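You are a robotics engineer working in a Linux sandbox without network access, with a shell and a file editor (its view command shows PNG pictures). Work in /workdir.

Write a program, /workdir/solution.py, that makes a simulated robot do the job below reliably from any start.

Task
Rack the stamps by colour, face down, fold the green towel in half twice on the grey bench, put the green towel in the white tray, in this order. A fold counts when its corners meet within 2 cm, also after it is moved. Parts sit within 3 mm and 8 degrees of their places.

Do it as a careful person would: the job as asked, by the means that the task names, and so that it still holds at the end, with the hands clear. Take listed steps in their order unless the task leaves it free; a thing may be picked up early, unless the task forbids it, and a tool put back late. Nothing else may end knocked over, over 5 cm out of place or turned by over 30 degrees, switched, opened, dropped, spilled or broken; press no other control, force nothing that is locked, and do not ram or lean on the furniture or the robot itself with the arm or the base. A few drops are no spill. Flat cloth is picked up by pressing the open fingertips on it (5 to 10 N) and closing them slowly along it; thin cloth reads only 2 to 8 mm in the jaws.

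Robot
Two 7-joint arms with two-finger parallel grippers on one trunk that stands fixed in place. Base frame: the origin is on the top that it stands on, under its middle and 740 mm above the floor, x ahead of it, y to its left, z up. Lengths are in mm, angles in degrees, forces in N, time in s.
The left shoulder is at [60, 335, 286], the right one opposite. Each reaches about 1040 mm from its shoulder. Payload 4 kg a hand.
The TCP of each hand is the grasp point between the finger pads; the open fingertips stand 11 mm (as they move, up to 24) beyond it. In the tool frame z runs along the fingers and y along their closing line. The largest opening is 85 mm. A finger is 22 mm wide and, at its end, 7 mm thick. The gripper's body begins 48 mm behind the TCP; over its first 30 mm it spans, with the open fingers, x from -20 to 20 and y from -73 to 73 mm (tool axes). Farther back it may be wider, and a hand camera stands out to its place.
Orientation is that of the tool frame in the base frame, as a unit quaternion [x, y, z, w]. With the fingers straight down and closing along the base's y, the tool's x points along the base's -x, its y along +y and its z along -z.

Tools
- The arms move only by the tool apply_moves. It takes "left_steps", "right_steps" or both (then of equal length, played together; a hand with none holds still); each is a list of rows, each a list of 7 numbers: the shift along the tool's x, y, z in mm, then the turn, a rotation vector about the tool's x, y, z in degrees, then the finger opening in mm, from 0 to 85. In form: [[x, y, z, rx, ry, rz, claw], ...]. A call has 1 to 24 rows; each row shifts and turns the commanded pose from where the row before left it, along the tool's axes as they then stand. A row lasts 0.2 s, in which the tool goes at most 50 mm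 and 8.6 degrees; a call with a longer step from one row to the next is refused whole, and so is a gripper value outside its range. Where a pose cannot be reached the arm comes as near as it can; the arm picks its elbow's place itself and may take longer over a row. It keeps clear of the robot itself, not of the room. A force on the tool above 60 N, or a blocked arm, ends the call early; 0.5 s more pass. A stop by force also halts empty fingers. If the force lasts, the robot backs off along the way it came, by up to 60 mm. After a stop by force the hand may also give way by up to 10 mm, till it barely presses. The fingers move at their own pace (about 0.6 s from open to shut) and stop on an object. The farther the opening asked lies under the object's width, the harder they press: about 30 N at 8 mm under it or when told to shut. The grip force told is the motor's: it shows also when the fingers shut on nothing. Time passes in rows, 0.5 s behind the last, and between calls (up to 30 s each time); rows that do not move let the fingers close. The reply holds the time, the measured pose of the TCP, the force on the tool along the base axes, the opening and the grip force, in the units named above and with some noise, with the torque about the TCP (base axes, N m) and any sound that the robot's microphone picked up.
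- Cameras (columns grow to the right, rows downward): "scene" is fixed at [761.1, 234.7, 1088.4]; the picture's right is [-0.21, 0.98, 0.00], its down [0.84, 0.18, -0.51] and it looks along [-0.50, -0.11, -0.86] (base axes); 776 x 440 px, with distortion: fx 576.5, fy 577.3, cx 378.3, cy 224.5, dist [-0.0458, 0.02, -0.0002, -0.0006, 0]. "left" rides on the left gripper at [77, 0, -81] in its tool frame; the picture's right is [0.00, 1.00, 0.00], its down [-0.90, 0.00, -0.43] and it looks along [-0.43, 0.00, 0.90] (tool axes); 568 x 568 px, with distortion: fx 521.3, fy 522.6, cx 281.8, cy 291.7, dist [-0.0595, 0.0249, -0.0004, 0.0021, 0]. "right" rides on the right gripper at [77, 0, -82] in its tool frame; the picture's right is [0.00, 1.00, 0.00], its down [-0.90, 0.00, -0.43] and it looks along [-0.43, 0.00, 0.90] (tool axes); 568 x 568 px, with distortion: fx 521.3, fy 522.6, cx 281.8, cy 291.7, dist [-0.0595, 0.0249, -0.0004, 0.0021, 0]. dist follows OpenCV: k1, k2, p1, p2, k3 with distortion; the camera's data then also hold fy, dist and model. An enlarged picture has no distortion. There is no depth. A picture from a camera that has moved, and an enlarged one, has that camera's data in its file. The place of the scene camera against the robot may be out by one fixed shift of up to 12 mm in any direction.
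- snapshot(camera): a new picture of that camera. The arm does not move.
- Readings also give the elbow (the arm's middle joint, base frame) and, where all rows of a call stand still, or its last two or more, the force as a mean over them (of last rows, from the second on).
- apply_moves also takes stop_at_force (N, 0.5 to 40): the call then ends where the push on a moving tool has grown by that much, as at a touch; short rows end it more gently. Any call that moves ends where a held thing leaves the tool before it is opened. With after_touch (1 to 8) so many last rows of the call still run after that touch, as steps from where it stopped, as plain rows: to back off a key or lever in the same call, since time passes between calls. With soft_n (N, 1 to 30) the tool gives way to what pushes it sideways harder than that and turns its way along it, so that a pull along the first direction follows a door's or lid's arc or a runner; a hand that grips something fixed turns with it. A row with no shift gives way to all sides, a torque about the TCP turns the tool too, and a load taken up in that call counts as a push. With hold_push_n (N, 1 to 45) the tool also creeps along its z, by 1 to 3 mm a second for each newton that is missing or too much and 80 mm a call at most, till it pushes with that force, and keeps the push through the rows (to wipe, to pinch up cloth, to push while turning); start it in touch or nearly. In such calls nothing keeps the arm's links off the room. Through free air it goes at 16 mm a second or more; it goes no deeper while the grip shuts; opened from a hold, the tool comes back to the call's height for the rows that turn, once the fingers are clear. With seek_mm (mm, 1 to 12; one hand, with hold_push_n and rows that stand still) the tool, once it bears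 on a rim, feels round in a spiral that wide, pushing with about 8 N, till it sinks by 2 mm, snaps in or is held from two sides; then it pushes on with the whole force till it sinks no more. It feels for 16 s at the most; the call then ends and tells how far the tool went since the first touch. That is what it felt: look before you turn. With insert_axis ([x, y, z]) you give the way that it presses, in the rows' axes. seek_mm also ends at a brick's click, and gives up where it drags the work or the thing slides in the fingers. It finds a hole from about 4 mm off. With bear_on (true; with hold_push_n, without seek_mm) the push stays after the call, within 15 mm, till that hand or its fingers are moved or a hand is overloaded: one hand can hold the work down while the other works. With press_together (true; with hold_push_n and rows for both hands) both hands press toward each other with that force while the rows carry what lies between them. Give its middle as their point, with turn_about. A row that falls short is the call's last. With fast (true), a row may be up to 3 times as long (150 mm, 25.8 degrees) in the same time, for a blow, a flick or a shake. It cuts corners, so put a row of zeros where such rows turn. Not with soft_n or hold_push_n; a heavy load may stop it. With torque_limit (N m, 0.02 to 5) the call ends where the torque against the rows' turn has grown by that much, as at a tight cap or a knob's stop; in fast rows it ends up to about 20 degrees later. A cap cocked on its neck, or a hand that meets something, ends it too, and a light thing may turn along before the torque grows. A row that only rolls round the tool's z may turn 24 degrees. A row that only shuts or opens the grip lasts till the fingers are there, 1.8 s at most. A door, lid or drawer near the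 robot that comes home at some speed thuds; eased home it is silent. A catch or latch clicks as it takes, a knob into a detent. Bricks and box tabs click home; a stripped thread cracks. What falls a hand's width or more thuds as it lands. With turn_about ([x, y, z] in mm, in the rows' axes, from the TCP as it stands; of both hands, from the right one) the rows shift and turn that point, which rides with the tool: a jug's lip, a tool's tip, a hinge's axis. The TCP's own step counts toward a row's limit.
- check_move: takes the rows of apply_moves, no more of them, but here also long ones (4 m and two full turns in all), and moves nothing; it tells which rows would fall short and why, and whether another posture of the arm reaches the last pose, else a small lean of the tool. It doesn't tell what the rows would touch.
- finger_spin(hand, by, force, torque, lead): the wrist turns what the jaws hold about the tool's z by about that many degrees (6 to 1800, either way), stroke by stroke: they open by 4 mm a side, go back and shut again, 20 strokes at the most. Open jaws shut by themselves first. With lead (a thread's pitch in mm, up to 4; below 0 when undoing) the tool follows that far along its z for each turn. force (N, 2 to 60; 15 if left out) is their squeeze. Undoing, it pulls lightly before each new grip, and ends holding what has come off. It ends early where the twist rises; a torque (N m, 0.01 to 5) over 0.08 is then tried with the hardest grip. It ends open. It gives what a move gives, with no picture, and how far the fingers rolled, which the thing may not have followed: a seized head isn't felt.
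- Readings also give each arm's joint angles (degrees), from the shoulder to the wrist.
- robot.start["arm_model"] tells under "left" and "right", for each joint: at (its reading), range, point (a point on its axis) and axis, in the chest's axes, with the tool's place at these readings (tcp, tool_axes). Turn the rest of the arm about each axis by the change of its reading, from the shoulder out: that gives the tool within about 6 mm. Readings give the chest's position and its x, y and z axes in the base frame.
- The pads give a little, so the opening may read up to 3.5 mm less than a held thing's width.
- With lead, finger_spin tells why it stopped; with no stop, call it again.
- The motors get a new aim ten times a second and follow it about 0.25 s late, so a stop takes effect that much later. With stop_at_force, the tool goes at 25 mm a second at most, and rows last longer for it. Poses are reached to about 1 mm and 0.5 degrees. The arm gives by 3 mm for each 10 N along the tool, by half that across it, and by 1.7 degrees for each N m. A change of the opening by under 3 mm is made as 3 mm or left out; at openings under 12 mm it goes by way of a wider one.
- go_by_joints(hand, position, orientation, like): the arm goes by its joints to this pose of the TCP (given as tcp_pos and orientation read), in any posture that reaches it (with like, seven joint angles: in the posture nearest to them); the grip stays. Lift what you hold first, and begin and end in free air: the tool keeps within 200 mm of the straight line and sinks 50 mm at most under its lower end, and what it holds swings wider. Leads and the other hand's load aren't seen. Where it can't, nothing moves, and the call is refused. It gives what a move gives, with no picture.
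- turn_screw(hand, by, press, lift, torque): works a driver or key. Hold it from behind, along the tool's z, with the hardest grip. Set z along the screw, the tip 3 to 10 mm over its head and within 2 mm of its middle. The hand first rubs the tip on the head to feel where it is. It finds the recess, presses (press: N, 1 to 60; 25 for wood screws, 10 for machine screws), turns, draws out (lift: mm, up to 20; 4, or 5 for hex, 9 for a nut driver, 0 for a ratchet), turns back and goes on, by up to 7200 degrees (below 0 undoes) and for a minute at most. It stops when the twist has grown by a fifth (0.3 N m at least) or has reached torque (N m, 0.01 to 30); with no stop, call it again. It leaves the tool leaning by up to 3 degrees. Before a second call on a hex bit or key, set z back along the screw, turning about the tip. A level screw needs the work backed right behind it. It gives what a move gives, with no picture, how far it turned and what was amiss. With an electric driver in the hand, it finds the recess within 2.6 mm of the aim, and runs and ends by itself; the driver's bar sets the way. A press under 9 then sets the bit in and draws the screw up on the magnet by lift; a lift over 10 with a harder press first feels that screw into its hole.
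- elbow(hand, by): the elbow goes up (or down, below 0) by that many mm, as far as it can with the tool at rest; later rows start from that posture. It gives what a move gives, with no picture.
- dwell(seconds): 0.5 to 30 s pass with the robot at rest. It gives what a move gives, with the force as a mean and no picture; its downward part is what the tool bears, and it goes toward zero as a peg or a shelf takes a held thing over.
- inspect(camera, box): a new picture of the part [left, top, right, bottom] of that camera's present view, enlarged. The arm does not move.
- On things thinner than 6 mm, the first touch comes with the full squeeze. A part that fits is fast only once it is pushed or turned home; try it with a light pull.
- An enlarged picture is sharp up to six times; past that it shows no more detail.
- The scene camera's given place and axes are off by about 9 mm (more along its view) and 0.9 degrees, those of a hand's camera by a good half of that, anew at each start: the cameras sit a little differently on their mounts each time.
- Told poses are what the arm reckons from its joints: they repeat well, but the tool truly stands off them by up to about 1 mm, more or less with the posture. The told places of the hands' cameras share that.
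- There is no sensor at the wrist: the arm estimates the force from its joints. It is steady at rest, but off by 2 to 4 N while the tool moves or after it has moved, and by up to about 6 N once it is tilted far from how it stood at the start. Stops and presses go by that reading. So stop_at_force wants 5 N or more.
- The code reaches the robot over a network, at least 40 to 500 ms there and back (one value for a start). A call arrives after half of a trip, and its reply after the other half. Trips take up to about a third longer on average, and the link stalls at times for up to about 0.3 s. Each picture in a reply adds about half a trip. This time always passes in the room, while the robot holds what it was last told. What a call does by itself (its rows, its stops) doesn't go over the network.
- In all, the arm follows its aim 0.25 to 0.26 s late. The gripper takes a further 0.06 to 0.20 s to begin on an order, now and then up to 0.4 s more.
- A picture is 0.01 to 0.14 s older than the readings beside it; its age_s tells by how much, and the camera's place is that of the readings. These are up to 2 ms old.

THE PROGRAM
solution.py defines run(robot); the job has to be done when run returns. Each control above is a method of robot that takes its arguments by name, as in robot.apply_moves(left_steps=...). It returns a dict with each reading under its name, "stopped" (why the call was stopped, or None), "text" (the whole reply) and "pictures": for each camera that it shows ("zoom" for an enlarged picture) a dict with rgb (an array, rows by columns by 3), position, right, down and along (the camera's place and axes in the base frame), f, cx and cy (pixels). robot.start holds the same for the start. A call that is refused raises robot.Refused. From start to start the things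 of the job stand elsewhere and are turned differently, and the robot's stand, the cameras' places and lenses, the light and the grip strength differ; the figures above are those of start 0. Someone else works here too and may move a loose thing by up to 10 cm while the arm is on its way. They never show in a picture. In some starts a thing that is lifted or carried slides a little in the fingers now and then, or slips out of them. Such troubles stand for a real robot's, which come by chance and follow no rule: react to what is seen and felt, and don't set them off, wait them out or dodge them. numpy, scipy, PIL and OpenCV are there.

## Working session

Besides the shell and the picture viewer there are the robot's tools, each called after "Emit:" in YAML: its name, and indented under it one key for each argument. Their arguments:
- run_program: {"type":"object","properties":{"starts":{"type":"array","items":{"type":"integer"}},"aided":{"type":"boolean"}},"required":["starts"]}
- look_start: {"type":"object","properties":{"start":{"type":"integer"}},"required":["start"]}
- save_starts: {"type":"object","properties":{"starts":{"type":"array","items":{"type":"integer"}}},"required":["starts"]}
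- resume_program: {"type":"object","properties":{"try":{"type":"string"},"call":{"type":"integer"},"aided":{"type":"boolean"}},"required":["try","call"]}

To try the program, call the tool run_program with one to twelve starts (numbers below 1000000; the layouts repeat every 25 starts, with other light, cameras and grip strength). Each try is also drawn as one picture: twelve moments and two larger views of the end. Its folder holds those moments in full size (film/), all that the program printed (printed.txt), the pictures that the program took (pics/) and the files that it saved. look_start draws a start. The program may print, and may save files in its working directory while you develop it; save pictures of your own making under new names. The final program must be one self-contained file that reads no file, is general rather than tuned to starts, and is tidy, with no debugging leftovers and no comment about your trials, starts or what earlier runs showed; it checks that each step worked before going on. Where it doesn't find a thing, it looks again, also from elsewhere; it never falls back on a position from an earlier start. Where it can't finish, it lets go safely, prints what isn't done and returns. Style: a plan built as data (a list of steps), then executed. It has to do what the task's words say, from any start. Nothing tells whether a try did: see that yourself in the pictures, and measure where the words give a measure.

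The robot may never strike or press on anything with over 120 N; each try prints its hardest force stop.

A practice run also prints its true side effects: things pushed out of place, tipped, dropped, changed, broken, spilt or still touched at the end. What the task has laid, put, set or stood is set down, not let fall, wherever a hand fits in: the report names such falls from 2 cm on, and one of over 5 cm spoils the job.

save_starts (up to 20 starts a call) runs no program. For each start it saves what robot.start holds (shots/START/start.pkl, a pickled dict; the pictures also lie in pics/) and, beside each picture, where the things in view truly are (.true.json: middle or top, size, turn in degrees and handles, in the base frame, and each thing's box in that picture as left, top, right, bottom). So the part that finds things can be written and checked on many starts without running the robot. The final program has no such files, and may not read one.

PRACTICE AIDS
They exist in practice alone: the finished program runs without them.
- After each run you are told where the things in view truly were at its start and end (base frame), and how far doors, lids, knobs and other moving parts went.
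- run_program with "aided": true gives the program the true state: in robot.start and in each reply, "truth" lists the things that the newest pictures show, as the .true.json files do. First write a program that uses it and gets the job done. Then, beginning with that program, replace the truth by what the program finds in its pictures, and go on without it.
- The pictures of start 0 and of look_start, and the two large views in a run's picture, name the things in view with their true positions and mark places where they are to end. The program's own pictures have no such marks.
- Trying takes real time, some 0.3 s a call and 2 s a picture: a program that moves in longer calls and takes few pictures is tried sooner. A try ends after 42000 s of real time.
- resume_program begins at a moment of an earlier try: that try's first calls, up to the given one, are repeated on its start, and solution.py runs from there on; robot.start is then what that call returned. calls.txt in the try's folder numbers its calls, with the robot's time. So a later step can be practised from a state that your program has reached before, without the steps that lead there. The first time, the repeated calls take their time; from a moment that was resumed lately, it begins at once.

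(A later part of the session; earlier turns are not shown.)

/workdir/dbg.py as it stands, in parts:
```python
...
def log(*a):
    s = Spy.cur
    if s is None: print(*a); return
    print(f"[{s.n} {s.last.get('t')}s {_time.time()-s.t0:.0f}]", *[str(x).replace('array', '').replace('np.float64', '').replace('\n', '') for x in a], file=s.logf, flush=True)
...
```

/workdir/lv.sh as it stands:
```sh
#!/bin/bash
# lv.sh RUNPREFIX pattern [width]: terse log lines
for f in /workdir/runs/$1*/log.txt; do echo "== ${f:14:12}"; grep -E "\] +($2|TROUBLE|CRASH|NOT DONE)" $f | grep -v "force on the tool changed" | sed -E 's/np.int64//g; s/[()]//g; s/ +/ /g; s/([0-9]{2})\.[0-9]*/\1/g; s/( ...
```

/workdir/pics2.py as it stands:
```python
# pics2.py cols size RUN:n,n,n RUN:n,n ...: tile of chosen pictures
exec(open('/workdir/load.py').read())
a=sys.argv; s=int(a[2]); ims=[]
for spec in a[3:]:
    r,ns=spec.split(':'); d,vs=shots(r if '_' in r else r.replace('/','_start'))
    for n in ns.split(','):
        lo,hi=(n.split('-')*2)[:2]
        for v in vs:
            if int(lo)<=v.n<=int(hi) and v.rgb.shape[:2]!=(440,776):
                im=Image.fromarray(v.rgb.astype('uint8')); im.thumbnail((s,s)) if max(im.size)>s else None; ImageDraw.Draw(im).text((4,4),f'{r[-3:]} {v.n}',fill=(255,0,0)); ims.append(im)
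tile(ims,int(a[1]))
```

View /workdir/view/a.png

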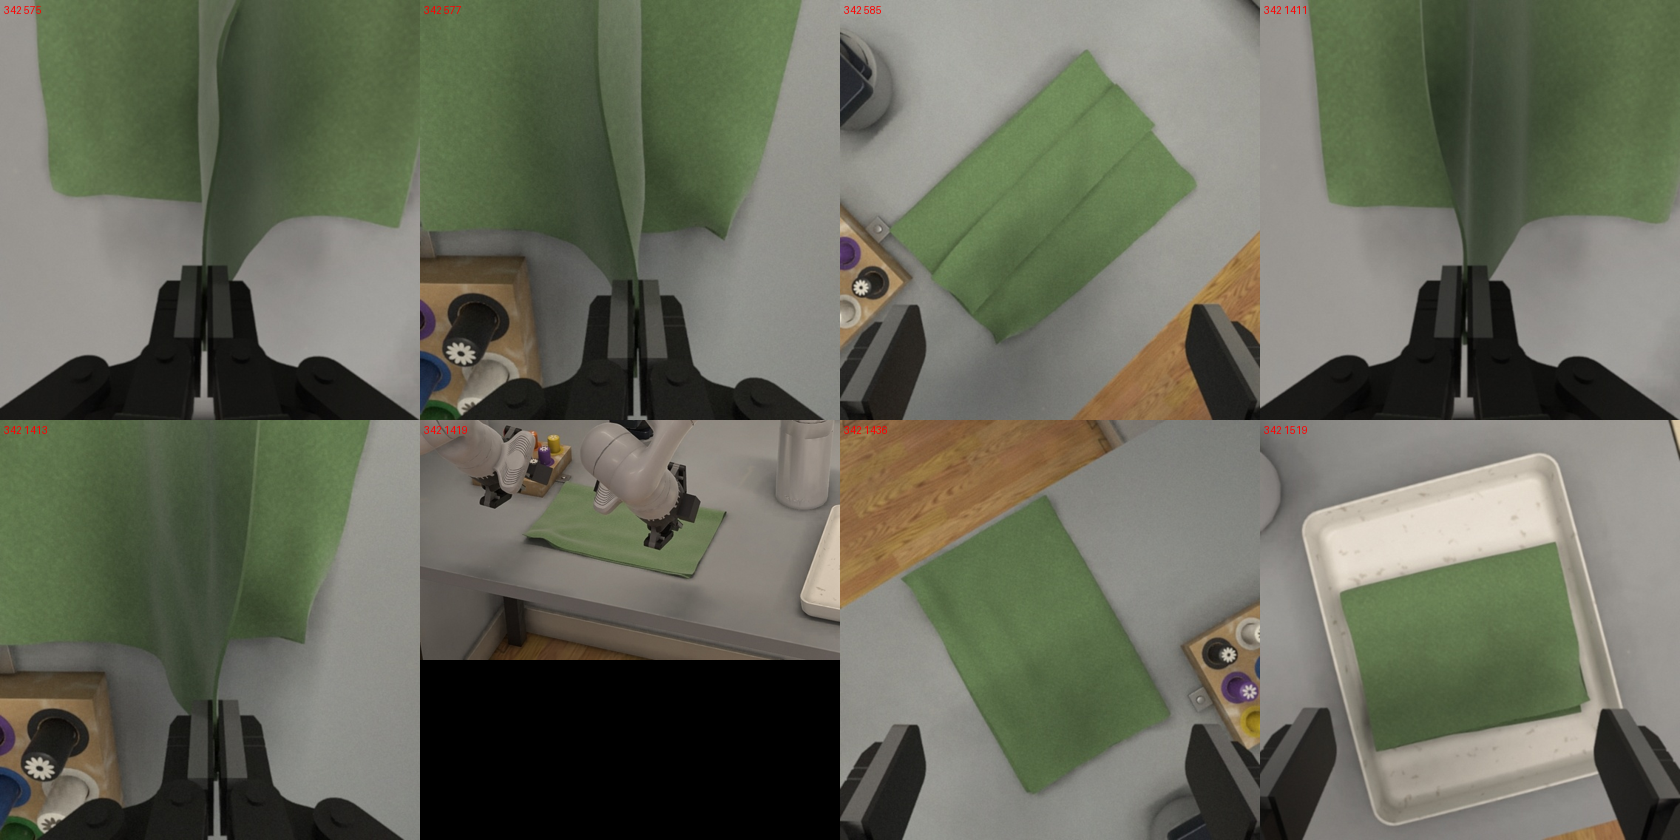

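```bash
cd /workdir && ./lv.sh 070_start342 'STEP (5)|pinch|shut|kite|triangle|hem|keep|stretched' 200 | head -50; ./lv.sh 067_start317 'STEP (5|12)|pinch|kite|triangle|hem|keep|ends|laid' 200 | head -50
```

```text
== 070_start342
286 STEP 5 take the towel by a corner
298 pinch right [129 44 0.] 85 123 265 0 T[[318,251,1],[208,225,1],[61,228,9],[128,68,1]]
301 shut [2.3 -1.9 10] [0.8 1.3 2.2] 6.5
314 kite [273 68 0.] 367 121 52 T[[233,26,1],[294,44,1],[189,-203,31],[285,-250,109]]
318 pinch left [271 67 0.] -54 129 121 0 T[[233,26,1],[294,44,1],[189,-203,31],[285,-250,109]]
321 shut [2.1 0.7 11 ] [2.2 -0.7 3.2] 6.8
334 kite [348 95 0.] 374 83 31 T[[204,303,1],[285,441,108],[147,219,2],[345,133,1]]
337 pinch right [354 88 0.] 135 80 314 0 T[[204,303,1],[285,441,108],[147,219,2],[345,133,1]]
340 shut [1.5 2.8 10] [1.5 4.5 0.9] 7.2
358 kite [245 92 0.] 394 106 18 T[[249,42,11],[244,91,1],[324,-133,3],[288,-271,109]]
362 pinch left [244 91 0.] -98 110 80 0 T[[249,42,11],[244,91,1],[324,-133,3],[288,-271,109]]
365 shut [0.6 0.5 11] [1.0 -0.8 1.9 ] 0.0
372 pinch left [243 90 0.] -102 92 81 0 T[[257,36,7],[242,91,1],[325,-135,2],[288,-271,110]]
375 shut [1.6 1. 10] [0.4 -1.0 2.1] 2.5
380 stretched 333 428 [0.2 -2.4 1. ] [0.6 4.4 -0.2]
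395 triangle right [404 -35 0.] 207 T[[403,136,1],[212,266,6],[406,-38,1],[218,-132,1]]
399 pinch left [405 -37 0.] 171 95 352 0 T[[403,136,1],[212,266,6],[406,-38,1],[215,-127,5]]
402 shut [-0.6 -1. 11] [1.4 -2.5 2.2] 2.5
406 stretched 187 209 [-0.3 -0.8 0.8] [2.8 2.3 -0.3]
415 hem [1.7,[366,-37],[381,192],21,[133,93]] T[[348,34,1],[394,213,4],[164,189,176],[165,-27,152]]
415 TROUBLE spread the towel the towel does not lie flat
415 keep right right ['left','right']
419 STEP 5 take the towel by a corner
431 kite [259 101 0.] 402 92 10 T[[203,30,2],[258,101,1],[283,-249,9],[296,-269,109]]
435 pinch left [258 101 0.] -96 91 81 0 T[[203,30,2],[258,101,1],[283,-249,9],[296,-269,109]]
438 shut [0.1 0.5 13 ] [0.6 -1.4 1.9] 2.0
442 stretched 346 429 [0.9 -1.9 0.4] [1.2 2.6 -0.3]
457 triangle right [407 -41 0.] 207 T[[404,122,1],[213,248,1],[409,-43,1],[213,-131,1]]
461 pinch left [409 -43 0.] 170 106 378 20 T[[404,122,1],[213,248,1],[410,-42,1],[211,-125,7]]
464 shut [0.8 1.1 11] [-2.6 -1.8 4.9] 8.0
467 stretched 184 205 [-1.6 -0.8 0.3] [3.2 1.9 0.4]
476 hem [2.9,[389,-15],[388,173],5,[109,93]] T[[382,98,1],[401,194,4],[162,199,183],[158,-19,156]]
476 TROUBLE spread the towel the towel does not lie flat
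476 keep left left ['left','right']
481 STEP 5 take the towel by a corner
488 kite [311 39 0.] 426 94 45 T[[312,43,23],[105,186,1],[305,474,137],[189,315,6]]
491 pinch right [318 35 0.] 121 88 301 0 T[[312,43,23],[105,186,1],[305,474,137],[189,315,6]]
494 shut [-1.2 -1.2 10] [-1.0 -0.5 -0.0] 2.8
500 stretched 378 430 [1.9 -0.9 1.3] [0.6 1.3 -0.5]
516 triangle left [444 146 0.] 269 T[[210,-159,28],[427,17,4],[210,309,26],[443,146,1]]
521 pinch right [442 147 0.] -169 107 7.9 0 T[[210,-159,28],[427,17,4],[208,308,17],[443,146,1]]
524 shut [0.5 -0.7 10] [1.3 2.4 1.3 ] 0.0
531 pinch right [448 160 0.] -164 88 10 0 T[[253,-169,1],[427,17,4],[207,308,16],[449,161,1]]
534 shut [0.1 -0.2 9.3] [0.4 2.0 1.3] 2.5
536 stretched 242 242 [2.6 -1.2 0. ] [-0.4 0.8 1. ]
542 hem [0.4,[372,-123],[383,175],7,[95,97]] T[[390,-97,6],[396,197,4],[177,206,173],[161,-60,191]]
554 hem [0.2,[389,-98],[398,196],3,[89,93]] T[[390,-98,6],[396,197,4],[289,202,3],[267,-67,9]]
577 TROUBLE lay half of the towel down a corner of the towel is rolled up
585 hem [0.4,[326,-86],[364,199],12,[106,97]] T[[284,-81,6],[279,216,3],[361,201,1],[316,-79,6]]
== 067_start317
304 STEP 5 take the towel by a corner
316 pinch right [129 43 0.] 87 121 266 0 T[[318,251,1],[208,225,1],[61,228,9],[128,68,1]]
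332 kite [304 91 0.] 387 104 44 T[[191,19,1],[307,88,25],[243,-207,1],[298,-252,96]]
337 pinch left [310 97 0.] -122 94 63 0 T[[191,19,1],[307,88,25],[243,-207,1],[298,-252,96]]
359 triangle right [437 149 0.] 362 T[[439,151,1],[168,269,5],[315,-37,1],[233,-119,2]]
359 TROUBLE take the towel by a short side the towel's short side does not lie free
366 STEP 5 take the towel by a corner
380 pinch right [438 151 0.] -157 98 23 0 T[[439,151,1],[168,269,5],[319,-24,1],[232,-89,3]]
397 kite [362 137 0.] 435 80 48 T[[304,-301,139],[178,-144,51],[370,132,1],[257,30,1]]
402 pinch left [357 141 0.] -107 77 50 0 T[[304,-301,139],[178,-144,50],[370,132,1],[257,30,1]]
426 triangle right [438 -5. 0.] 253 T[[230,-171,25],[442,-4,1],[215,321,1],[401,167,2]]
430 pinch left [440 -3. 0.] 166 93 344 0 T[[227,-171,21],[442,-4,1],[215,321,1],[401,167,2]]
440 pinch left [441 -15 0.] 166 86 346 0 T[[226,-171,21],[443,-16,1],[253,316,2],[401,167,2]]
455 hem [0.2,[360,-99],[372,196],4,[93,98]] T[[167,-68,185],[167,198,176],[379,223,4],[369,-68,2]]
466 hem [0.1,[366,-69],[380,220],3,[92,96]] T[[307,-46,2],[297,184,16],[379,223,4],[369,-68,2]]
488 ends {[342,206],[352,-76]} 282 T[[354,-74,1],[334,198,3],[275,218,110],[275,-72,112]]
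488 TROUBLE lay half of the towel down a corner of the towel is rolled up
500 hem [0.6,[351,-73],[353,195],2,[95,121]] T[[354,-74,1],[334,198,3],[281,220,3],[285,-76,3]]
530 TROUBLE lay half of the towel down the towel's side was not smooth when it was taken
541 hem [0.0,[350,-74],[356,217],2,[94,98]] T[[291,-73,6],[272,205,4],[357,220,3],[355,-74,1]]
562 ends {[345,205],[351,-90]} 296 T[[352,-87,5],[344,189,2],[275,218,111],[274,-74,118]]
562 TROUBLE lay half of the towel down a corner of the towel is rolled up
574 hem [0.7,[349,-89],[346,204],17,[95,123]] T[[352,-87,5],[344,189,2],[284,217,2],[287,-80,4]]
574 TROUBLE find the towel's flat side the towel does not come smooth
578 STEP 5 take the towel by a corner
593 pinch right [351 -89 0.] 131 99 313 0 T[[352,-87,5],[344,189,2],[284,217,2],[287,-80,4]]
610 kite [245 85 0.] 385 132 88 T[[306,-300,140],[247,-107,3],[335,66,1],[152,-62,4]]
614 pinch left [244 85 0.] -75 133 105 0 T[[306,-300,140],[247,-107,3],[335,66,1],[152,-62,4]]
624 pinch left [252 87 0.] -75 116 104 0 T[[306,-300,140],[249,-109,3],[338,63,1],[159,-61,3]]
646 triangle right [426 -14 0.] 238 T[[229,-167,28],[421,4,1],[233,312,11],[220,116,1]]
650 pinch left [427 -13 0.] 145 136 349 0 T[[227,-168,23],[421,4,1],[233,312,11],[220,116,1]]
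666 hem [0.2,[367,-123],[405,170],6,[98,97]] T[[169,-69,188],[164,199,176],[412,197,6],[376,-92,1]]
677 hem [0.2,[373,-92],[414,195],4,[96,91]] T[[267,-62,3],[262,213,14],[412,197,6],[376,-92,1]]
700 ends {[345,207],[354,-85]} 293 T[[356,-84,1],[347,194,1],[275,216,111],[275,-75,113]]
700 TROUBLE lay half of the towel down a corner of the towel is rolled up
708 hem [0.5,[352,-84],[348,208],16,[92,117]] T[[356,-84,1],[347,194,1],[288,217,2],[285,-79,5]]
739 TROUBLE lay half of the towel down the towel's side was not smooth when it was taken
747 hem None T[[291,-73,6],[269,206,3],[342,216,1],[338,-78,1]]
747 TROUBLE find the towel's flat side the towel does not lie flat
750 STEP 5 take the towel by a corner
762 pinch right [341 215 0.] -137 99 40 0 T[[291,-73,6],[269,206,3],[342,216,1],[338,-78,1]]
779 kite [310 139 0.] 434 90 23 T[[310,140,6],[161,-14,1],[308,-302,143],[204,-70,17]]
783 pinch left [310 141 0.] -102 85 76 0 T[[310,140,6],[161,-14,1],[308,-302,143],[204,-70,17]]
806 triangle left [406 160 0.] 230 T[[211,304,23],[400,146,3],[208,-173,4],[437,2,1]]
810 pinch right [405 163 0.] -142 135 10 0 T[[209,304,15],[400,146,3],[208,-173,4],[437,2,1]]
820 pinch right [418 153 0.] 166 121 12 0 T[[209,304,15],[404,162,3],[249,-172,13],[438,3,1]]
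832 hem [0.5,[347,-151],[416,142],13,[89,90]] T[[167,200,181],[166,-55,184],[357,-119,1],[421,169,1]]
843 hem [0.4,[354,-119],[421,165],13,[90,96]] T[[269,200,13],[286,-54,2],[357,-120,1],[421,169,1]]
867 ends {[358,211],[344,-80]} 292 T[[359,211,7],[339,-67,7],[274,-75,111],[274,219,99]]
```

```bash
cd /workdir && grep -E " tip " runs/070_start342/log.txt | head -8 | cut -c1-200; python3 pics2.py 3 560 070/342:287-298; cat first.py | head -30
```

```text
[295 455.7s 528]   tip [ 62. 230.   0.] 21 32 0
[295 455.7s 528]   tip [177. 259.   0.] 39 0 0
[295 455.7s 528]   tip [240. 289.   0.] 92 0 0
[295 455.7s 528]   tip [314. 265.   0.] 92 0 0
[295 455.7s 528]   tip [129.  49.   0.] 29 0 0
[295 455.7s 528]   tip [107. 223.   0.] 67 2 0
[673 1240.6s 3457]   tip [336. -79.   0.] 21 0 0
[673 1240.6s 3457]   tip [167. 220.   0.] 13 0 0
# candidates for the first corner in the first cycle
import glob,re,sys,json,numpy as np
num=lambda s:[float(x) for x in re.findall(r'-?\d+\.?\d*',s.replace('int64',''))]
for f in sorted(sum((glob.glob(f'/workdir/runs/{p}*/log.txt') for p in sys.argv[1:]),[])):
    tips=[]
    for l in open(f):
        if ']   tip' in l: tips.append(num(l.split('tip')[1]))
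        if '] pinch' in l:
            T=np.array(json.loads(l.split('T')[-1])); d=lambda t:np.linalg.norm(T-t[:3],axis=1)
            print(f[23:-8],' '.join(f'[c{d(t).argmin()} off{d(t).min():.0f} y{t[1]:.0f} f{t[3]:.0f} a{t[4]:.0f}]' for t in sorted(tips,key=lambda t:t[3]+t[4])[:3])); break
```

View /workdir/view/a.png

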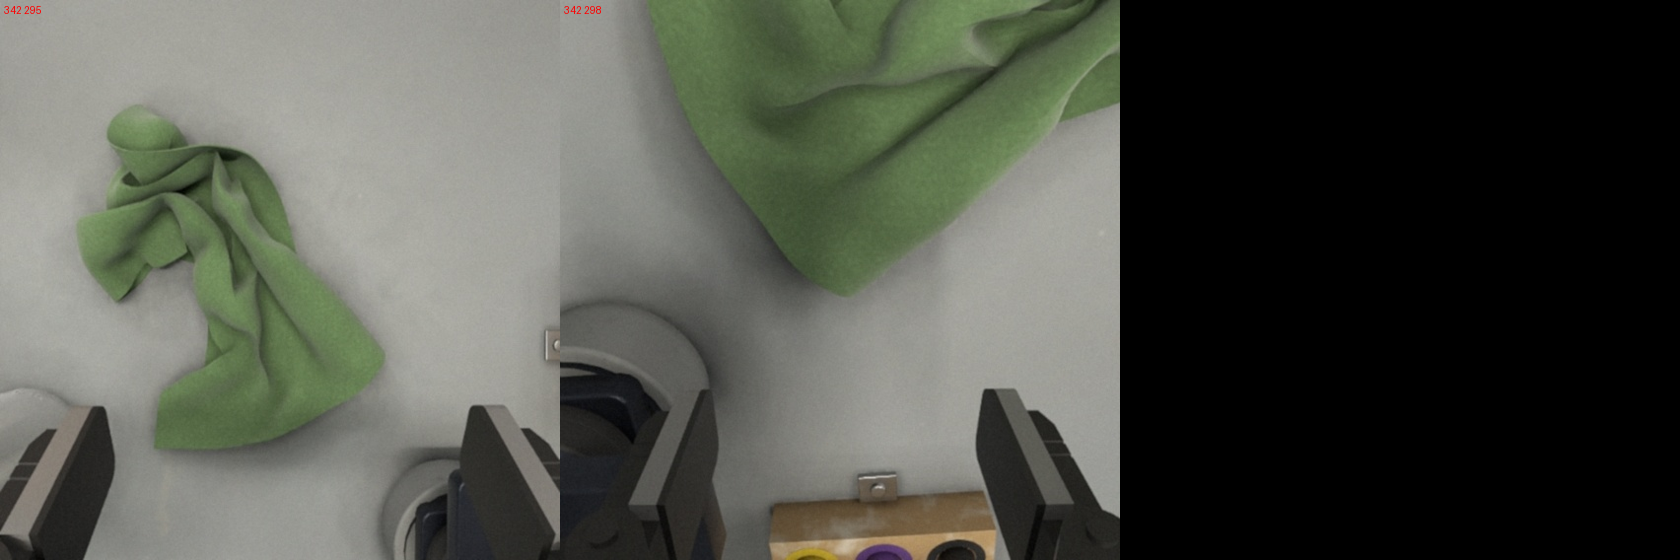

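```bash
cd /workdir && cat > t_first.py <<'E'
import glob,re,sys,json,numpy as np
num=lambda s:[float(x) for x in re.findall(r'-?\d+\.?\d*',s.replace('int64',''))]
rows=[]
for f in sorted(sum((glob.glob(f'/workdir/runs/{p}*/log.txt') for p in sys.argv[1:]),[])):
    tips=[];L=open(f).read().split('\n'); s=None; pin=[]
    for l in L:
        if ']   tip' in l and s is None: tips.append(num(l.split('tip')[1]))
        if '] pinch' in l:
            T=np.array(json.loads(l.split('T')[-1])); d=lambda t:np.linalg.norm(T-t[:3],axis=1); v=num(l.split('pinch')[1].split('T')[0])
            cur=f'{l.split("pinch ")[1][0]}{d(v).argmin()}/{d(v).min():.0f}/{v[4]:.0f}'
            if s is None: s=' '.join(f'[c{d(t).argmin()} off{d(t).min():.0f} y{t[1]:.0f} f{t[3]:.0f} a{t[4]:.0f}]' for t in sorted(tips,key=lambda t:t[3]+t[4])[:2])
        if ']   shut' in l: pin.append(cur+f'={num(l)[-1]:.1f}')
    if s is None: continue
    cyc=sum('STEP 5 ' in l for l in L); st=int(f.split('start')[1][:3])
    fo=[l for l in L if '] fold T' in l]; m=''
    if fo:
        T=np.array(json.loads(fo[-1].split('T')[-1])); m=round(max(np.linalg.norm(a-b) for a in T for b in T))
    rows.append((st%25,f'{st%25:2d} {st} cyc{cyc} d{m} {s} | '+' '.join(pin[:5])))
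for r in sorted(rows): print(r[1])
E
python3 t_first.py 064 067 069 070
```

```text
 0 300 cyc1 d18 [c3 off1 y54 f33 a0] [c0 off5 y262 f86 a0] | r3/1/100=2.0 l1/1/108=2.0 r0/1/95=3.3
 0 325 cyc2 d11 [c3 off4 y51 f34 a0] [c0 off16 y257 f72 a0] | r3/2/101=3.7 l1/2/104=1.9 l1/5/93=1.9 r0/6/96=2.8
 1 301 cyc1 d31 [c3 off1 y91 f17 a0] [c0 off11 y186 f51 a0] | r3/2/104=0.0 r3/2/92=2.5 l1/2/108=0.0 l1/2/87=2.5 r0/1/92=3.6
 1 326 cyc2 d11 [c3 off2 y92 f14 a0] [c0 off11 y188 f50 a0] | r3/1/105=1.2 r3/43/121=8.4 l0/125/93=2.4 r2/2/101=2.4 l0/2/97=2.0
 2 302 cyc4 d10 [c0 off5 y277 f38 a0] [c3 off56 y98 f44 a0] | r3/63/134=3.3 r3/62/105=9.6 l1/11/103=2.1 r3/17/92=1.5 r3/36/98=6.0
 2 327 cyc2 d10 [c0 off4 y274 f40 a1] [c3 off52 y97 f42 a0] | r3/62/132=1.2 r0/1/89=0.0 r0/2/94=0.8 r0/2/97=6.4 l1/1/109=6.0
 3 303 cyc3 d27 [c0 off19 y270 f43 a0] [c3 off1 y37 f33 a16] | r3/1/100=16.8 r3/1/99=6.0 r3/55/111=10.8 l1/6/110=3.6 r3/79/116=8.0
 3 328 cyc1 d8 [c0 off18 y268 f45 a0] [c3 off3 y34 f41 a21] | r3/2/98=1.9 l1/2/103=1.9 r0/2/95=2.9
 4 304 cyc5 d16 [c3 off2 y94 f21 a0] [c0 off4 y292 f30 a0] | r3/2/102=0.8 r3/1/97=6.7 l2/111/105=3.1 r0/2/93=2.5 r3/8/93=2.0
 4 329 cyc2 d16 [c3 off3 y91 f21 a0] [c0 off5 y288 f33 a0] | r3/2/105=1.6 r0/98/115=8.4 l0/1/93=2.0 r2/1/91=2.4 r1/2/106=0.0
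 5 305 cyc4 d17 [c0 off15 y180 f50 a0] [c3 off1 y52 f62 a0] | r3/2/131=7.6 l1/60/104=13.2 r3/2/98=1.6 r2/1/95=2.0 l0/86/128=3.6
 5 330 cyc1 d8 [c0 off12 y181 f46 a0] [c3 off2 y50 f60 a1] | r3/2/129=10.8 l1/35/41=1.6 r0/4/96=2.4
 6 306 cyc1 d6 [c0 off3 y263 f34 a0] [c2 off1 y147 f10 a36] | r3/1/114=0.0 r3/1/106=10.1 l1/2/109=2.1 r0/1/91=2.4
 6 331 cyc2 d135 [c0 off2 y261 f38 a0] [c2 off2 y144 f10 a36] | r3/1/114=5.2 l1/2/106=2.4 r0/1/92=2.4 r3/45/92=2.0 l1/2/105=0.0
 7 307 cyc3 d20 [c0 off2 y208 f36 a0] [c2 off2 y230 f25 a17] | r0/4/106=3.6 l2/1/92=11.6 r0/48/108=3.6 l2/38/101=2.5 l1/8/105=4.8
 7 332 cyc2 d11 [c0 off3 y209 f40 a0] [c2 off2 y230 f28 a17] | r0/2/101=5.3 l2/1/95=2.9 r1/2/105=1.9 l3/3/109=12.7 r2/1/93=2.4
 8 308 cyc3 d10 [c0 off9 y213 f45 a0] [c1 off106 y98 f85 a0] | r0/13/96=1.9 l2/19/99=3.1 l1/13/98=1.7 r2/1/97=2.9 l0/100/121=11.3
 8 333 cyc1 d11 [c0 off9 y213 f45 a0] [c1 off105 y98 f96 a0] | r0/11/96=4.0 l2/17/112=2.4 r0/15/86=2.4 r3/2/96=0.0 r3/2/82=5.2
 9 309 cyc1 d9 [c0 off5 y229 f33 a0] [c2 off2 y208 f10 a47] | r0/15/99=3.5 l2/2/96=2.0 l1/1/104=2.0
 9 334 cyc1 d15 [c0 off8 y228 f32 a0] [c2 off1 y207 f9 a47] | r0/13/98=3.6 l2/2/93=3.6 l1/2/105=2.8
10 310 cyc2 d12 [c3 off2 y55 f21 a0] [c0 off3 y262 f31 a0] | r3/2/108=10.5 l0/45/132=5.1 l2/50/95=4.7 r0/191/100=3.9 l2/1/99=2.3
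10 335 cyc2 d15 [c3 off2 y55 f21 a0] [c0 off2 y263 f31 a0] | r3/1/110=2.8 l1/1/104=2.0 l1/1/99=1.5 r0/1/92=2.0
11 311 cyc3 d20 [c0 off2 y202 f18 a0] [c3 off53 y39 f72 a0] | r0/2/98=5.5 l2/5/90=2.4 r1/2/104=0.0 r1/2/81=11.5 l3/6/108=4.3
11 336 cyc1 d11 [c0 off1 y202 f21 a0] [c3 off53 y40 f76 a0] | r0/2/96=4.4 l2/2/93=3.6 l1/2/103=0.0 l1/2/83=3.2
12 312 cyc2 d10 [c3 off3 y46 f28 a0] [c3 off71 y80 f65 a7] | r3/2/106=0.0 r3/2/86=2.4 l0/43/122=5.5 l1/51/100=2.9 l2/2/95=2.9
12 337 cyc2 d10 [c3 off2 y44 f25 a0] [c3 off67 y76 f61 a6] | r3/2/105=0.0 r3/1/83=2.3 l1/2/113=1.7 l1/10/84=2.1 r0/2/92=2.3
13 313 cyc2 d37 [c0 off13 y173 f42 a0] [c3 off3 y15 f58 a0] | r3/2/109=3.2 l1/35/115=6.5 r3/4/94=4.1 l1/72/99=5.6 r3/41/102=2.4
14 314 cyc7 d31 [c3 off3 y23 f12 a0] [c0 off2 y267 f42 a0] | r3/1/102=0.0 r3/2/84=2.5 l1/2/98=0.0 l1/1/87=2.5 r0/2/94=1.9
14 339 cyc1 d9 [c3 off2 y23 f9 a0] [c0 off3 y268 f50 a0] | r3/2/105=0.0 r3/2/88=2.4 l1/1/108=2.0 r0/1/92=2.4
15 315 cyc1 d21 [c3 off1 y71 f16 a0] [c0 off7 y242 f56 a0] | r3/2/105=0.0 r3/1/87=2.5 l1/2/110=2.0 r0/1/93=2.5
15 340 cyc1 d9 [c3 off1 y71 f18 a0] [c0 off7 y241 f51 a0] | r3/2/105=0.0 r3/2/86=3.7 l1/1/108=0.0 l1/2/89=2.4 r3/1/96=5.1
16 316 cyc1 d28 [c3 off33 y53 f30 a0] [c0 off7 y271 f53 a0] | r3/35/89=2.6 l1/6/126=6.3 r3/1/107=0.0 r3/2/85=3.6 r0/1/92=5.0
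16 341 cyc2 d20 [c3 off30 y57 f32 a0] [c0 off4 y277 f51 a0] | r3/32/92=3.6 l1/2/113=4.8 r3/37/114=4.4 l1/4/98=1.5 r3/69/98=3.2
17 317 cyc9 d [c3 off20 y48 f27 a0] [c1 off47 y257 f40 a0] | r3/25/121=5.9 l1/27/95=1.5 r0/1/98=2.2 l2/16/77=14.1 l1/2/93=0.0
17 342 cyc10 d33 [c3 off19 y49 f29 a0] [c1 off46 y259 f39 a0] | r3/24/124=6.5 l1/33/129=6.8 r3/46/81=7.2 l1/1/111=0.0 l1/2/93=2.5
18 318 cyc2 d14 [c3 off2 y1 f17 a0] [c0 off3 y246 f57 a0] | r3/1/102=0.0 r3/2/86=5.1 l1/1/101=0.0 l1/2/89=2.4 r0/2/91=5.7
18 343 cyc1 d5 [c3 off2 y0 f17 a0] [c0 off2 y247 f46 a0] | r3/1/103=0.0 r3/1/89=4.4 l1/1/101=0.0 l1/2/87=3.6 r3/39/100=4.0
19 319 cyc3 d10 [c3 off2 y62 f15 a0] [c0 off12 y250 f34 a0] | r3/1/105=0.0 r3/2/85=3.5 l1/9/103=2.0 r0/7/93=6.4 r3/12/103=5.3
19 344 cyc2 d12 [c3 off2 y64 f17 a0] [c0 off11 y251 f38 a0] | r3/1/102=1.7 r3/1/83=2.3 l1/11/101=1.7 l1/3/95=3.5 r0/1/92=2.0
20 320 cyc2 d11 [c3 off1 y-3 f16 a0] [c1 off43 y245 f27 a0] | r3/1/105=0.0 r3/1/85=6.0 l1/2/104=2.1 r0/1/92=2.3 r3/2/103=0.0
20 345 cyc2 d21 [c3 off1 y-4 f15 a0] [c1 off41 y244 f28 a0] | r3/1/104=1.2 r2/8/112=4.5 l1/15/128=12.0 r3/1/103=10.8 r0/6/92=6.5
21 321 cyc2 d11 [c3 off38 y83 f64 a0] [c2 off1 y236 f38 a60] | r3/44/126=6.4 r3/23/129=2.4 l0/113/105=6.0 r0/1/92=4.8 l2/4/90=8.4
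21 346 cyc1 d7 [c3 off38 y83 f65 a0] [c3 off39 y82 f67 a0] | r3/43/126=6.1 l1/2/106=2.2 r3/2/107=2.2 l2/9/94=5.8
22 322 cyc1 d13 [c3 off29 y81 f27 a0] [c0 off4 y309 f64 a0] | r3/31/110=4.5 l1/1/113=4.5 r0/1/95=2.4
22 347 cyc1 d10 [c3 off30 y80 f24 a0] [c0 off5 y309 f54 a0] | r3/30/108=4.1 l1/1/120=2.4 r3/53/125=4.4 r0/2/92=4.1
23 323 cyc3 d39 [c3 off2 y46 f14 a47] [c0 off27 y263 f94 a0] | r3/2/101=2.3 l1/1/106=6.1 l1/2/95=2.3 r0/4/93=6.7 r3/13/85=35.9
24 324 cyc1 d8 [c0 off3 y213 f32 a0] [c3 off83 y71 f54 a0] | r0/3/83=6.8 l2/1/106=9.2 r0/3/108=6.4 l2/1/95=2.4 r3/2/102=6.4
```

```bash
cd /workdir && cat > t_trail.py <<'E'
import glob,re,sys,json,numpy as np
num=lambda s:[float(x) for x in re.findall(r'-?\d+\.?\d*',s.replace('int64',''))]
rows=[]
for f in sorted(sum((glob.glob(f'/workdir/runs/{p}*/log.txt') for p in sys.argv[1:]),[])):
    L=open(f).read().split('\n'); step=0; op=None; shut=None
    for l in L:
        m=re.search(r'STEP (\d+)',l)
        if m: step=int(m.group(1))
        if ']   shut' in l: shut=num(l)[-1]
        if '] hold [' in l and step==6:
            op=num(l.split('hold')[1])[0]
        if step==6 and 'TROUBLE' in l: rows.append((op if op is not None else -1,f[14:26],shut,'TROUBLE',l.split('TROUBLE')[1][25:110])); op=None
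        if '] kite' in l and op is not None:
            T=np.array(json.loads(l.split('T')[-1])); v=num(l.split('kite')[1].split('T')[0]); d=np.linalg.norm(T-v[:3],axis=1)
            rows.append((op,f[14:26],shut,'ok',round(d.min()),round(v[3]),round(v[4]),round(T[:,2].max()))); op=None
for lo,hi in ((-2,1),(1,2.6),(2.6,4.5),(4.5,6),(6,8),(8,40)):
    R=[r for r in rows if lo<=r[0]<hi]; ok=[r for r in R if r[3]=='ok']
    print(lo,hi,len(R),'tail off>10:',sum(r[4]>10 for r in ok),'of',len(ok),'fell',sum(r[7]<50 for r in ok))
    for r in R:
        if r[3]!='ok' or r[7]<50: print('   ',r)
E
python3 t_trail.py 064 067 069 070
```

```text
-2 1 8 tail off>10: 0 of 0 fell 0
    (-1, '064_start307', 11.6, 'TROUBLE', ' stopped in row 17 (left hand): the held thing left the tool; the commanded pose is n')
    (-1, '067_start312', 5.5, 'TROUBLE', " the towel's tip is no longer where it was")
    (-1, '067_start313', 6.0, 'TROUBLE', ' the towel does not hang open')
    (-1, '067_start317', 4.1, 'TROUBLE', ' the towel does not hang open')
    (0.8, '069_start326', 1.2, 'TROUBLE', ' the right hand has no hold of the towel')
    (-1, '069_start327', 1.2, 'TROUBLE', ' stopped in row 23 (right hand): the held thing left the tool; the commanded pose is ')
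    (-1, '069_start329', 1.6, 'TROUBLE', ' stopped in row 24 (right hand): the held thing left the tool; the commanded pose is ')
    (-1, '070_start345', 1.2, 'TROUBLE', ' stopped in row 15 (right hand): the held thing left the tool; the commanded pose is ')
1 2.6 95 tail off>10: 37 of 95 fell 9
    (2.0, '064_start310', 3.9, 'ok', 2, 302, 101, 4)
    (2.0, '064_start310', 2.3, 'ok', 13, 304, 119, 13)
    (2.2, '067_start317', 6.3, 'ok', 8, 333, 96, 8)
    (2.2, '067_start317', 5.9, 'ok', 4, 324, 93, 9)
    (2.4, '067_start321', 6.0, 'ok', 23, 333, 116, 46)
    (2.4, '069_start326', 2.4, 'ok', 1, 374, 93, 32)
    (2.0, '069_start327', 6.4, 'ok', 1, 326, 106, 20)
    (2.0, '069_start329', 8.4, 'ok', 1, 345, 92, 12)
    (2.5, '070_start342', 7.5, 'ok', 8, 315, 97, 12)
2.6 4.5 47 tail off>10: 23 of 47 fell 5
    (4.1, '067_start313', 4.1, 'ok', 69, 363, 98, 43)
    (3.0, '067_start317', 3.0, 'ok', 9, 312, 36, 28)
    (3.3, '067_start317', 4.4, 'ok', 12, 301, 69, 34)
    (2.8, '067_start321', 7.2, 'ok', 21, 230, 114, 27)
    (2.7, '067_start323', 6.1, 'ok', 16, 324, 92, 13)
4.5 6 2 tail off>10: 0 of 2 fell 0
6 8 0 tail off>10: 0 of 0 fell 0
8 40 5 tail off>10: 2 of 5 fell 0
```

```bash
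cd /workdir && cat > t_f2.py <<'E'
import glob,re,sys,json,numpy as np
np.set_printoptions(precision=0,suppress=True,linewidth=200)
num=lambda s:[float(x) for x in re.findall(r'-?\d+\.?\d*',s.replace('int64',''))]
for f in sorted(sum((glob.glob(f'/workdir/runs/{p}*/log.txt') for p in sys.argv[1:]),[])):
    step=0; E={}
    for l in open(f):
        m=re.search(r'STEP (\d+)',l)
        if m: step=int(m.group(1))
        m=re.match(r'\[(\d+) [^]]*\] (slid|ends|fold|laid|drawn) .*?T(\[\[.*\]\])',l)
        if m: E[step,m.group(2)]=(np.array(json.loads(m.group(3)),float),num(l.split(']',1)[1].split('T[')[0]))
    if (15,'laid') not in E: continue
    T=E[15,'ends'][0]; low=np.argsort(T[:,2])[:2]; 
    T1=E[14,'fold'][0]
    pairs=[(0,3),(1,2)]; lying=pairs[0] if 0 in low else pairs[1]; held=pairs[1] if 0 in low else pairs[0]
    L1=E[12,'laid'][0]; bot=[i for i in np.argsort(E[11,'ends'][0][:,2])[:2]]
    b=[i for i in lying if i in bot][0]; u=[i for i in lying if i not in bot][0]; hb=[i for i in held if i in bot][0]; hu=[i for i in held if i not in bot][0]
    fmt=lambda v:'(%3d %3d %2d)'%tuple(v)
    d=lambda T:'%2.0f/%2.0f'%(max(np.linalg.norm((a-b)[:2]) for a in T for b in T),max(np.linalg.norm(a-b) for a in T for b in T))
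    e=E[15,'ends'][1]; Tl=E[15,'laid'][0]; Tf=E.get((18,'fold'),E[15,'laid'])[0]
    print(f[23:26],'f1 lie',fmt(T1[u]-T1[b]),'held',fmt(T1[hu]-T1[hb]),'| drawn',fmt(T[u]-T[b]),'aim',fmt(np.r_[e[:2],1]-T[b]),'hem%3.0f'%(np.degrees(np.arctan2(e[1]-e[4],e[0]-e[3]))-90),'| laid',*[fmt(Tl[i]-Tl[b]) for i in (u,hu,hb)],d(Tl),'| tray',d(Tf))
E
python3 t_f2.py 068 069 070
```

```text
Traceback (most recent call last):
  File "/workdir/t_f2.py", line 13, in <module>
    T1=E[14,'fold'][0]
       ~^^^^^^^^^^^
KeyError: (14, 'fold')
```

```bash
cd /workdir && python3 t_f2.py 069 070
```

```text
324 f1 lie ( -4  -6  4) held (  0   2  1) | drawn ( -8   3 -4) aim (  0  -2 -4) hem  3 | laid ( -7   3 -1) (  1   2  4) (  1   1  2)  8/ 9 | tray  7/ 8
325 f1 lie ( -7 -18 -2) held ( -6   7 -1) | drawn (  1  -4 -1) aim (  0  -1 -1) hem  5 | laid (  1  -4 -1) (  0  -1  7) (  6  -6  8)  8/12 | tray 11/11
326 f1 lie ( -2   0  8) held (  3   4  1) | drawn (-10   7 -5) aim (  0   0 -5) hem  2 | laid ( -9   7 -2) (  3   5  5) (  3   2  2) 13/14 | tray 11/11
327 f1 lie ( -2   1  2) held (  0   3  1) | drawn ( -3   6  0) aim ( -1   4  0) hem  3 | laid ( -4   5 -1) (  4   2  4) (  6   0  3) 11/12 | tray  9/10
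328 f1 lie ( -3  -4  1) held ( -2   6  4) | drawn ( -1   1 -2) aim ( -1   0 -2) hem  5 | laid ( -1   1 -2) (  1   1  8) (  4  -1  5)  5/10 | tray  4/ 8
329 f1 lie ( -2   0  2) held (  2   4  5) | drawn ( -7   5  0) aim (  2   0 -6) hem  3 | laid ( -7   6  0) ( 10   0  8) ( 10  -2  0) 19/20 | tray 15/16
330 f1 lie (  0  -1  2) held ( -1   1  2) | drawn ( -7   7  0) aim ( -2   1  0) hem  5 | laid ( -8   7  0) (  3   5  7) (  3   5  5) 11/13 | tray  8/ 8
331 f1 lie ( 18 -17  7) held (  2   4  1) | drawn (-21 -12 -12) aim (  4  -4 -12) hem  1 | laid (-23 -12 -6) (  8   3  5) (  7   0  2) 34/36 | tray 135/135
332 f1 lie ( -1   0  4) held ( -3   6  1) | drawn ( -1   2 -2) aim (  0   2 -2) hem  5 | laid ( -1   2 -1) (  7   2  2) ( 11  -2  2) 13/13 | tray  9/11
333 f1 lie (  2  -2  7) held ( -2   9  0) | drawn ( -7   5 -6) aim ( -2   0 -6) hem -1 | laid ( -7   4 -5) (  1   4  1) (  3  -2  1) 12/13 | tray 10/11
334 f1 lie (  0   1  2) held ( -1  -2  4) | drawn ( -7   8  2) aim ( -2   6 -2) hem  2 | laid ( -7   8  0) ( -6   7  7) ( -3  10  2) 11/12 | tray 13/15
335 f1 lie ( -3  -1  1) held ( -2   3  5) | drawn ( -5   6 -4) aim ( -3   5 -4) hem  4 | laid ( -5   6 -3) ( -3   9  8) ( -2   8  3)  9/12 | tray 12/15
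336 f1 lie ( -3   1  2) held ( -1   4  4) | drawn ( -5   8 -3) aim ( -5   8 -3) hem  6 | laid ( -6   8 -3) ( -6   8  4) ( -6   7 -1) 10/11 | tray 11/11
337 f1 lie ( -3  -1  3) held ( -1   5  1) | drawn ( -3   9 -12) aim ( -4   8 -12) hem  5 | laid ( -4   6 -2) ( -3   7  5) (  0   4  4)  8/ 9 | tray  9/10
339 f1 lie ( -2   1  2) held (  0   4  2) | drawn ( -6   7 -1) aim ( -2   2 -1) hem  6 | laid ( -6   7 -1) (  0   6  7) (  1   3  4)  9/10 | tray  6/ 9
340 f1 lie ( -3  -2  3) held (  1   9  0) | drawn ( -6   8 -3) aim ( -5   6 -3) hem  7 | laid ( -6   7 -1) ( -2   5  2) ( -3   0  2)  9/ 9 | tray  8/ 9
341 f1 lie (  3  -1  2) held ( -1  -4  4) | drawn (-14  10  2) aim (  0   1  0) hem -1 | laid (-14  12  1) ( -2   1  5) ( -6   7  3) 18/18 | tray 20/20
342 f1 lie ( -3  -6  7) held (  0  30 17) | drawn (-11  10 -7) aim ( -5   4 -7) hem  1 | laid (-11  10 -5) ( -8   9  9) ( -7 -22  6) 32/34 | tray 32/33
343 f1 lie (  0  -2  2) held (  1   2  1) | drawn ( -4   2 -1) aim (  0   0 -4) hem  3 | laid ( -4   2 -1) ( -1   2  2) (  2   0  1)  6/ 7 | tray  5/ 5
344 f1 lie ( -4  -1  1) held ( -4   4  6) | drawn (  1   3 -2) aim (  1   4 -2) hem  1 | laid (  0   3 -2) ( -2   6  7) (  4   2  3)  7/10 | tray  8/12
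345 f1 lie (  6   3 15) held (  1   3  2) | drawn ( -4  15 -19) aim ( -3  14 -19) hem  6 | laid (-10  12 -12) ( -6   9  0) ( -9   9 -2) 16/20 | tray 16/21
346 f1 lie ( -6  -1  2) held ( -2   0  4) | drawn (  2   3 -5) aim (  1   3 -5) hem  1 | laid (  1   3 -2) (  4   1  3) (  8   0  1)  8/ 8 | tray  6/ 7
347 f1 lie ( -1  -3  1) held ( -2   2  1) | drawn (-10   9 -2) aim ( -4   3 -2) hem  4 | laid (-10   9 -3) (  2   5  4) (  3   5  2) 14/14 | tray 10/10
```

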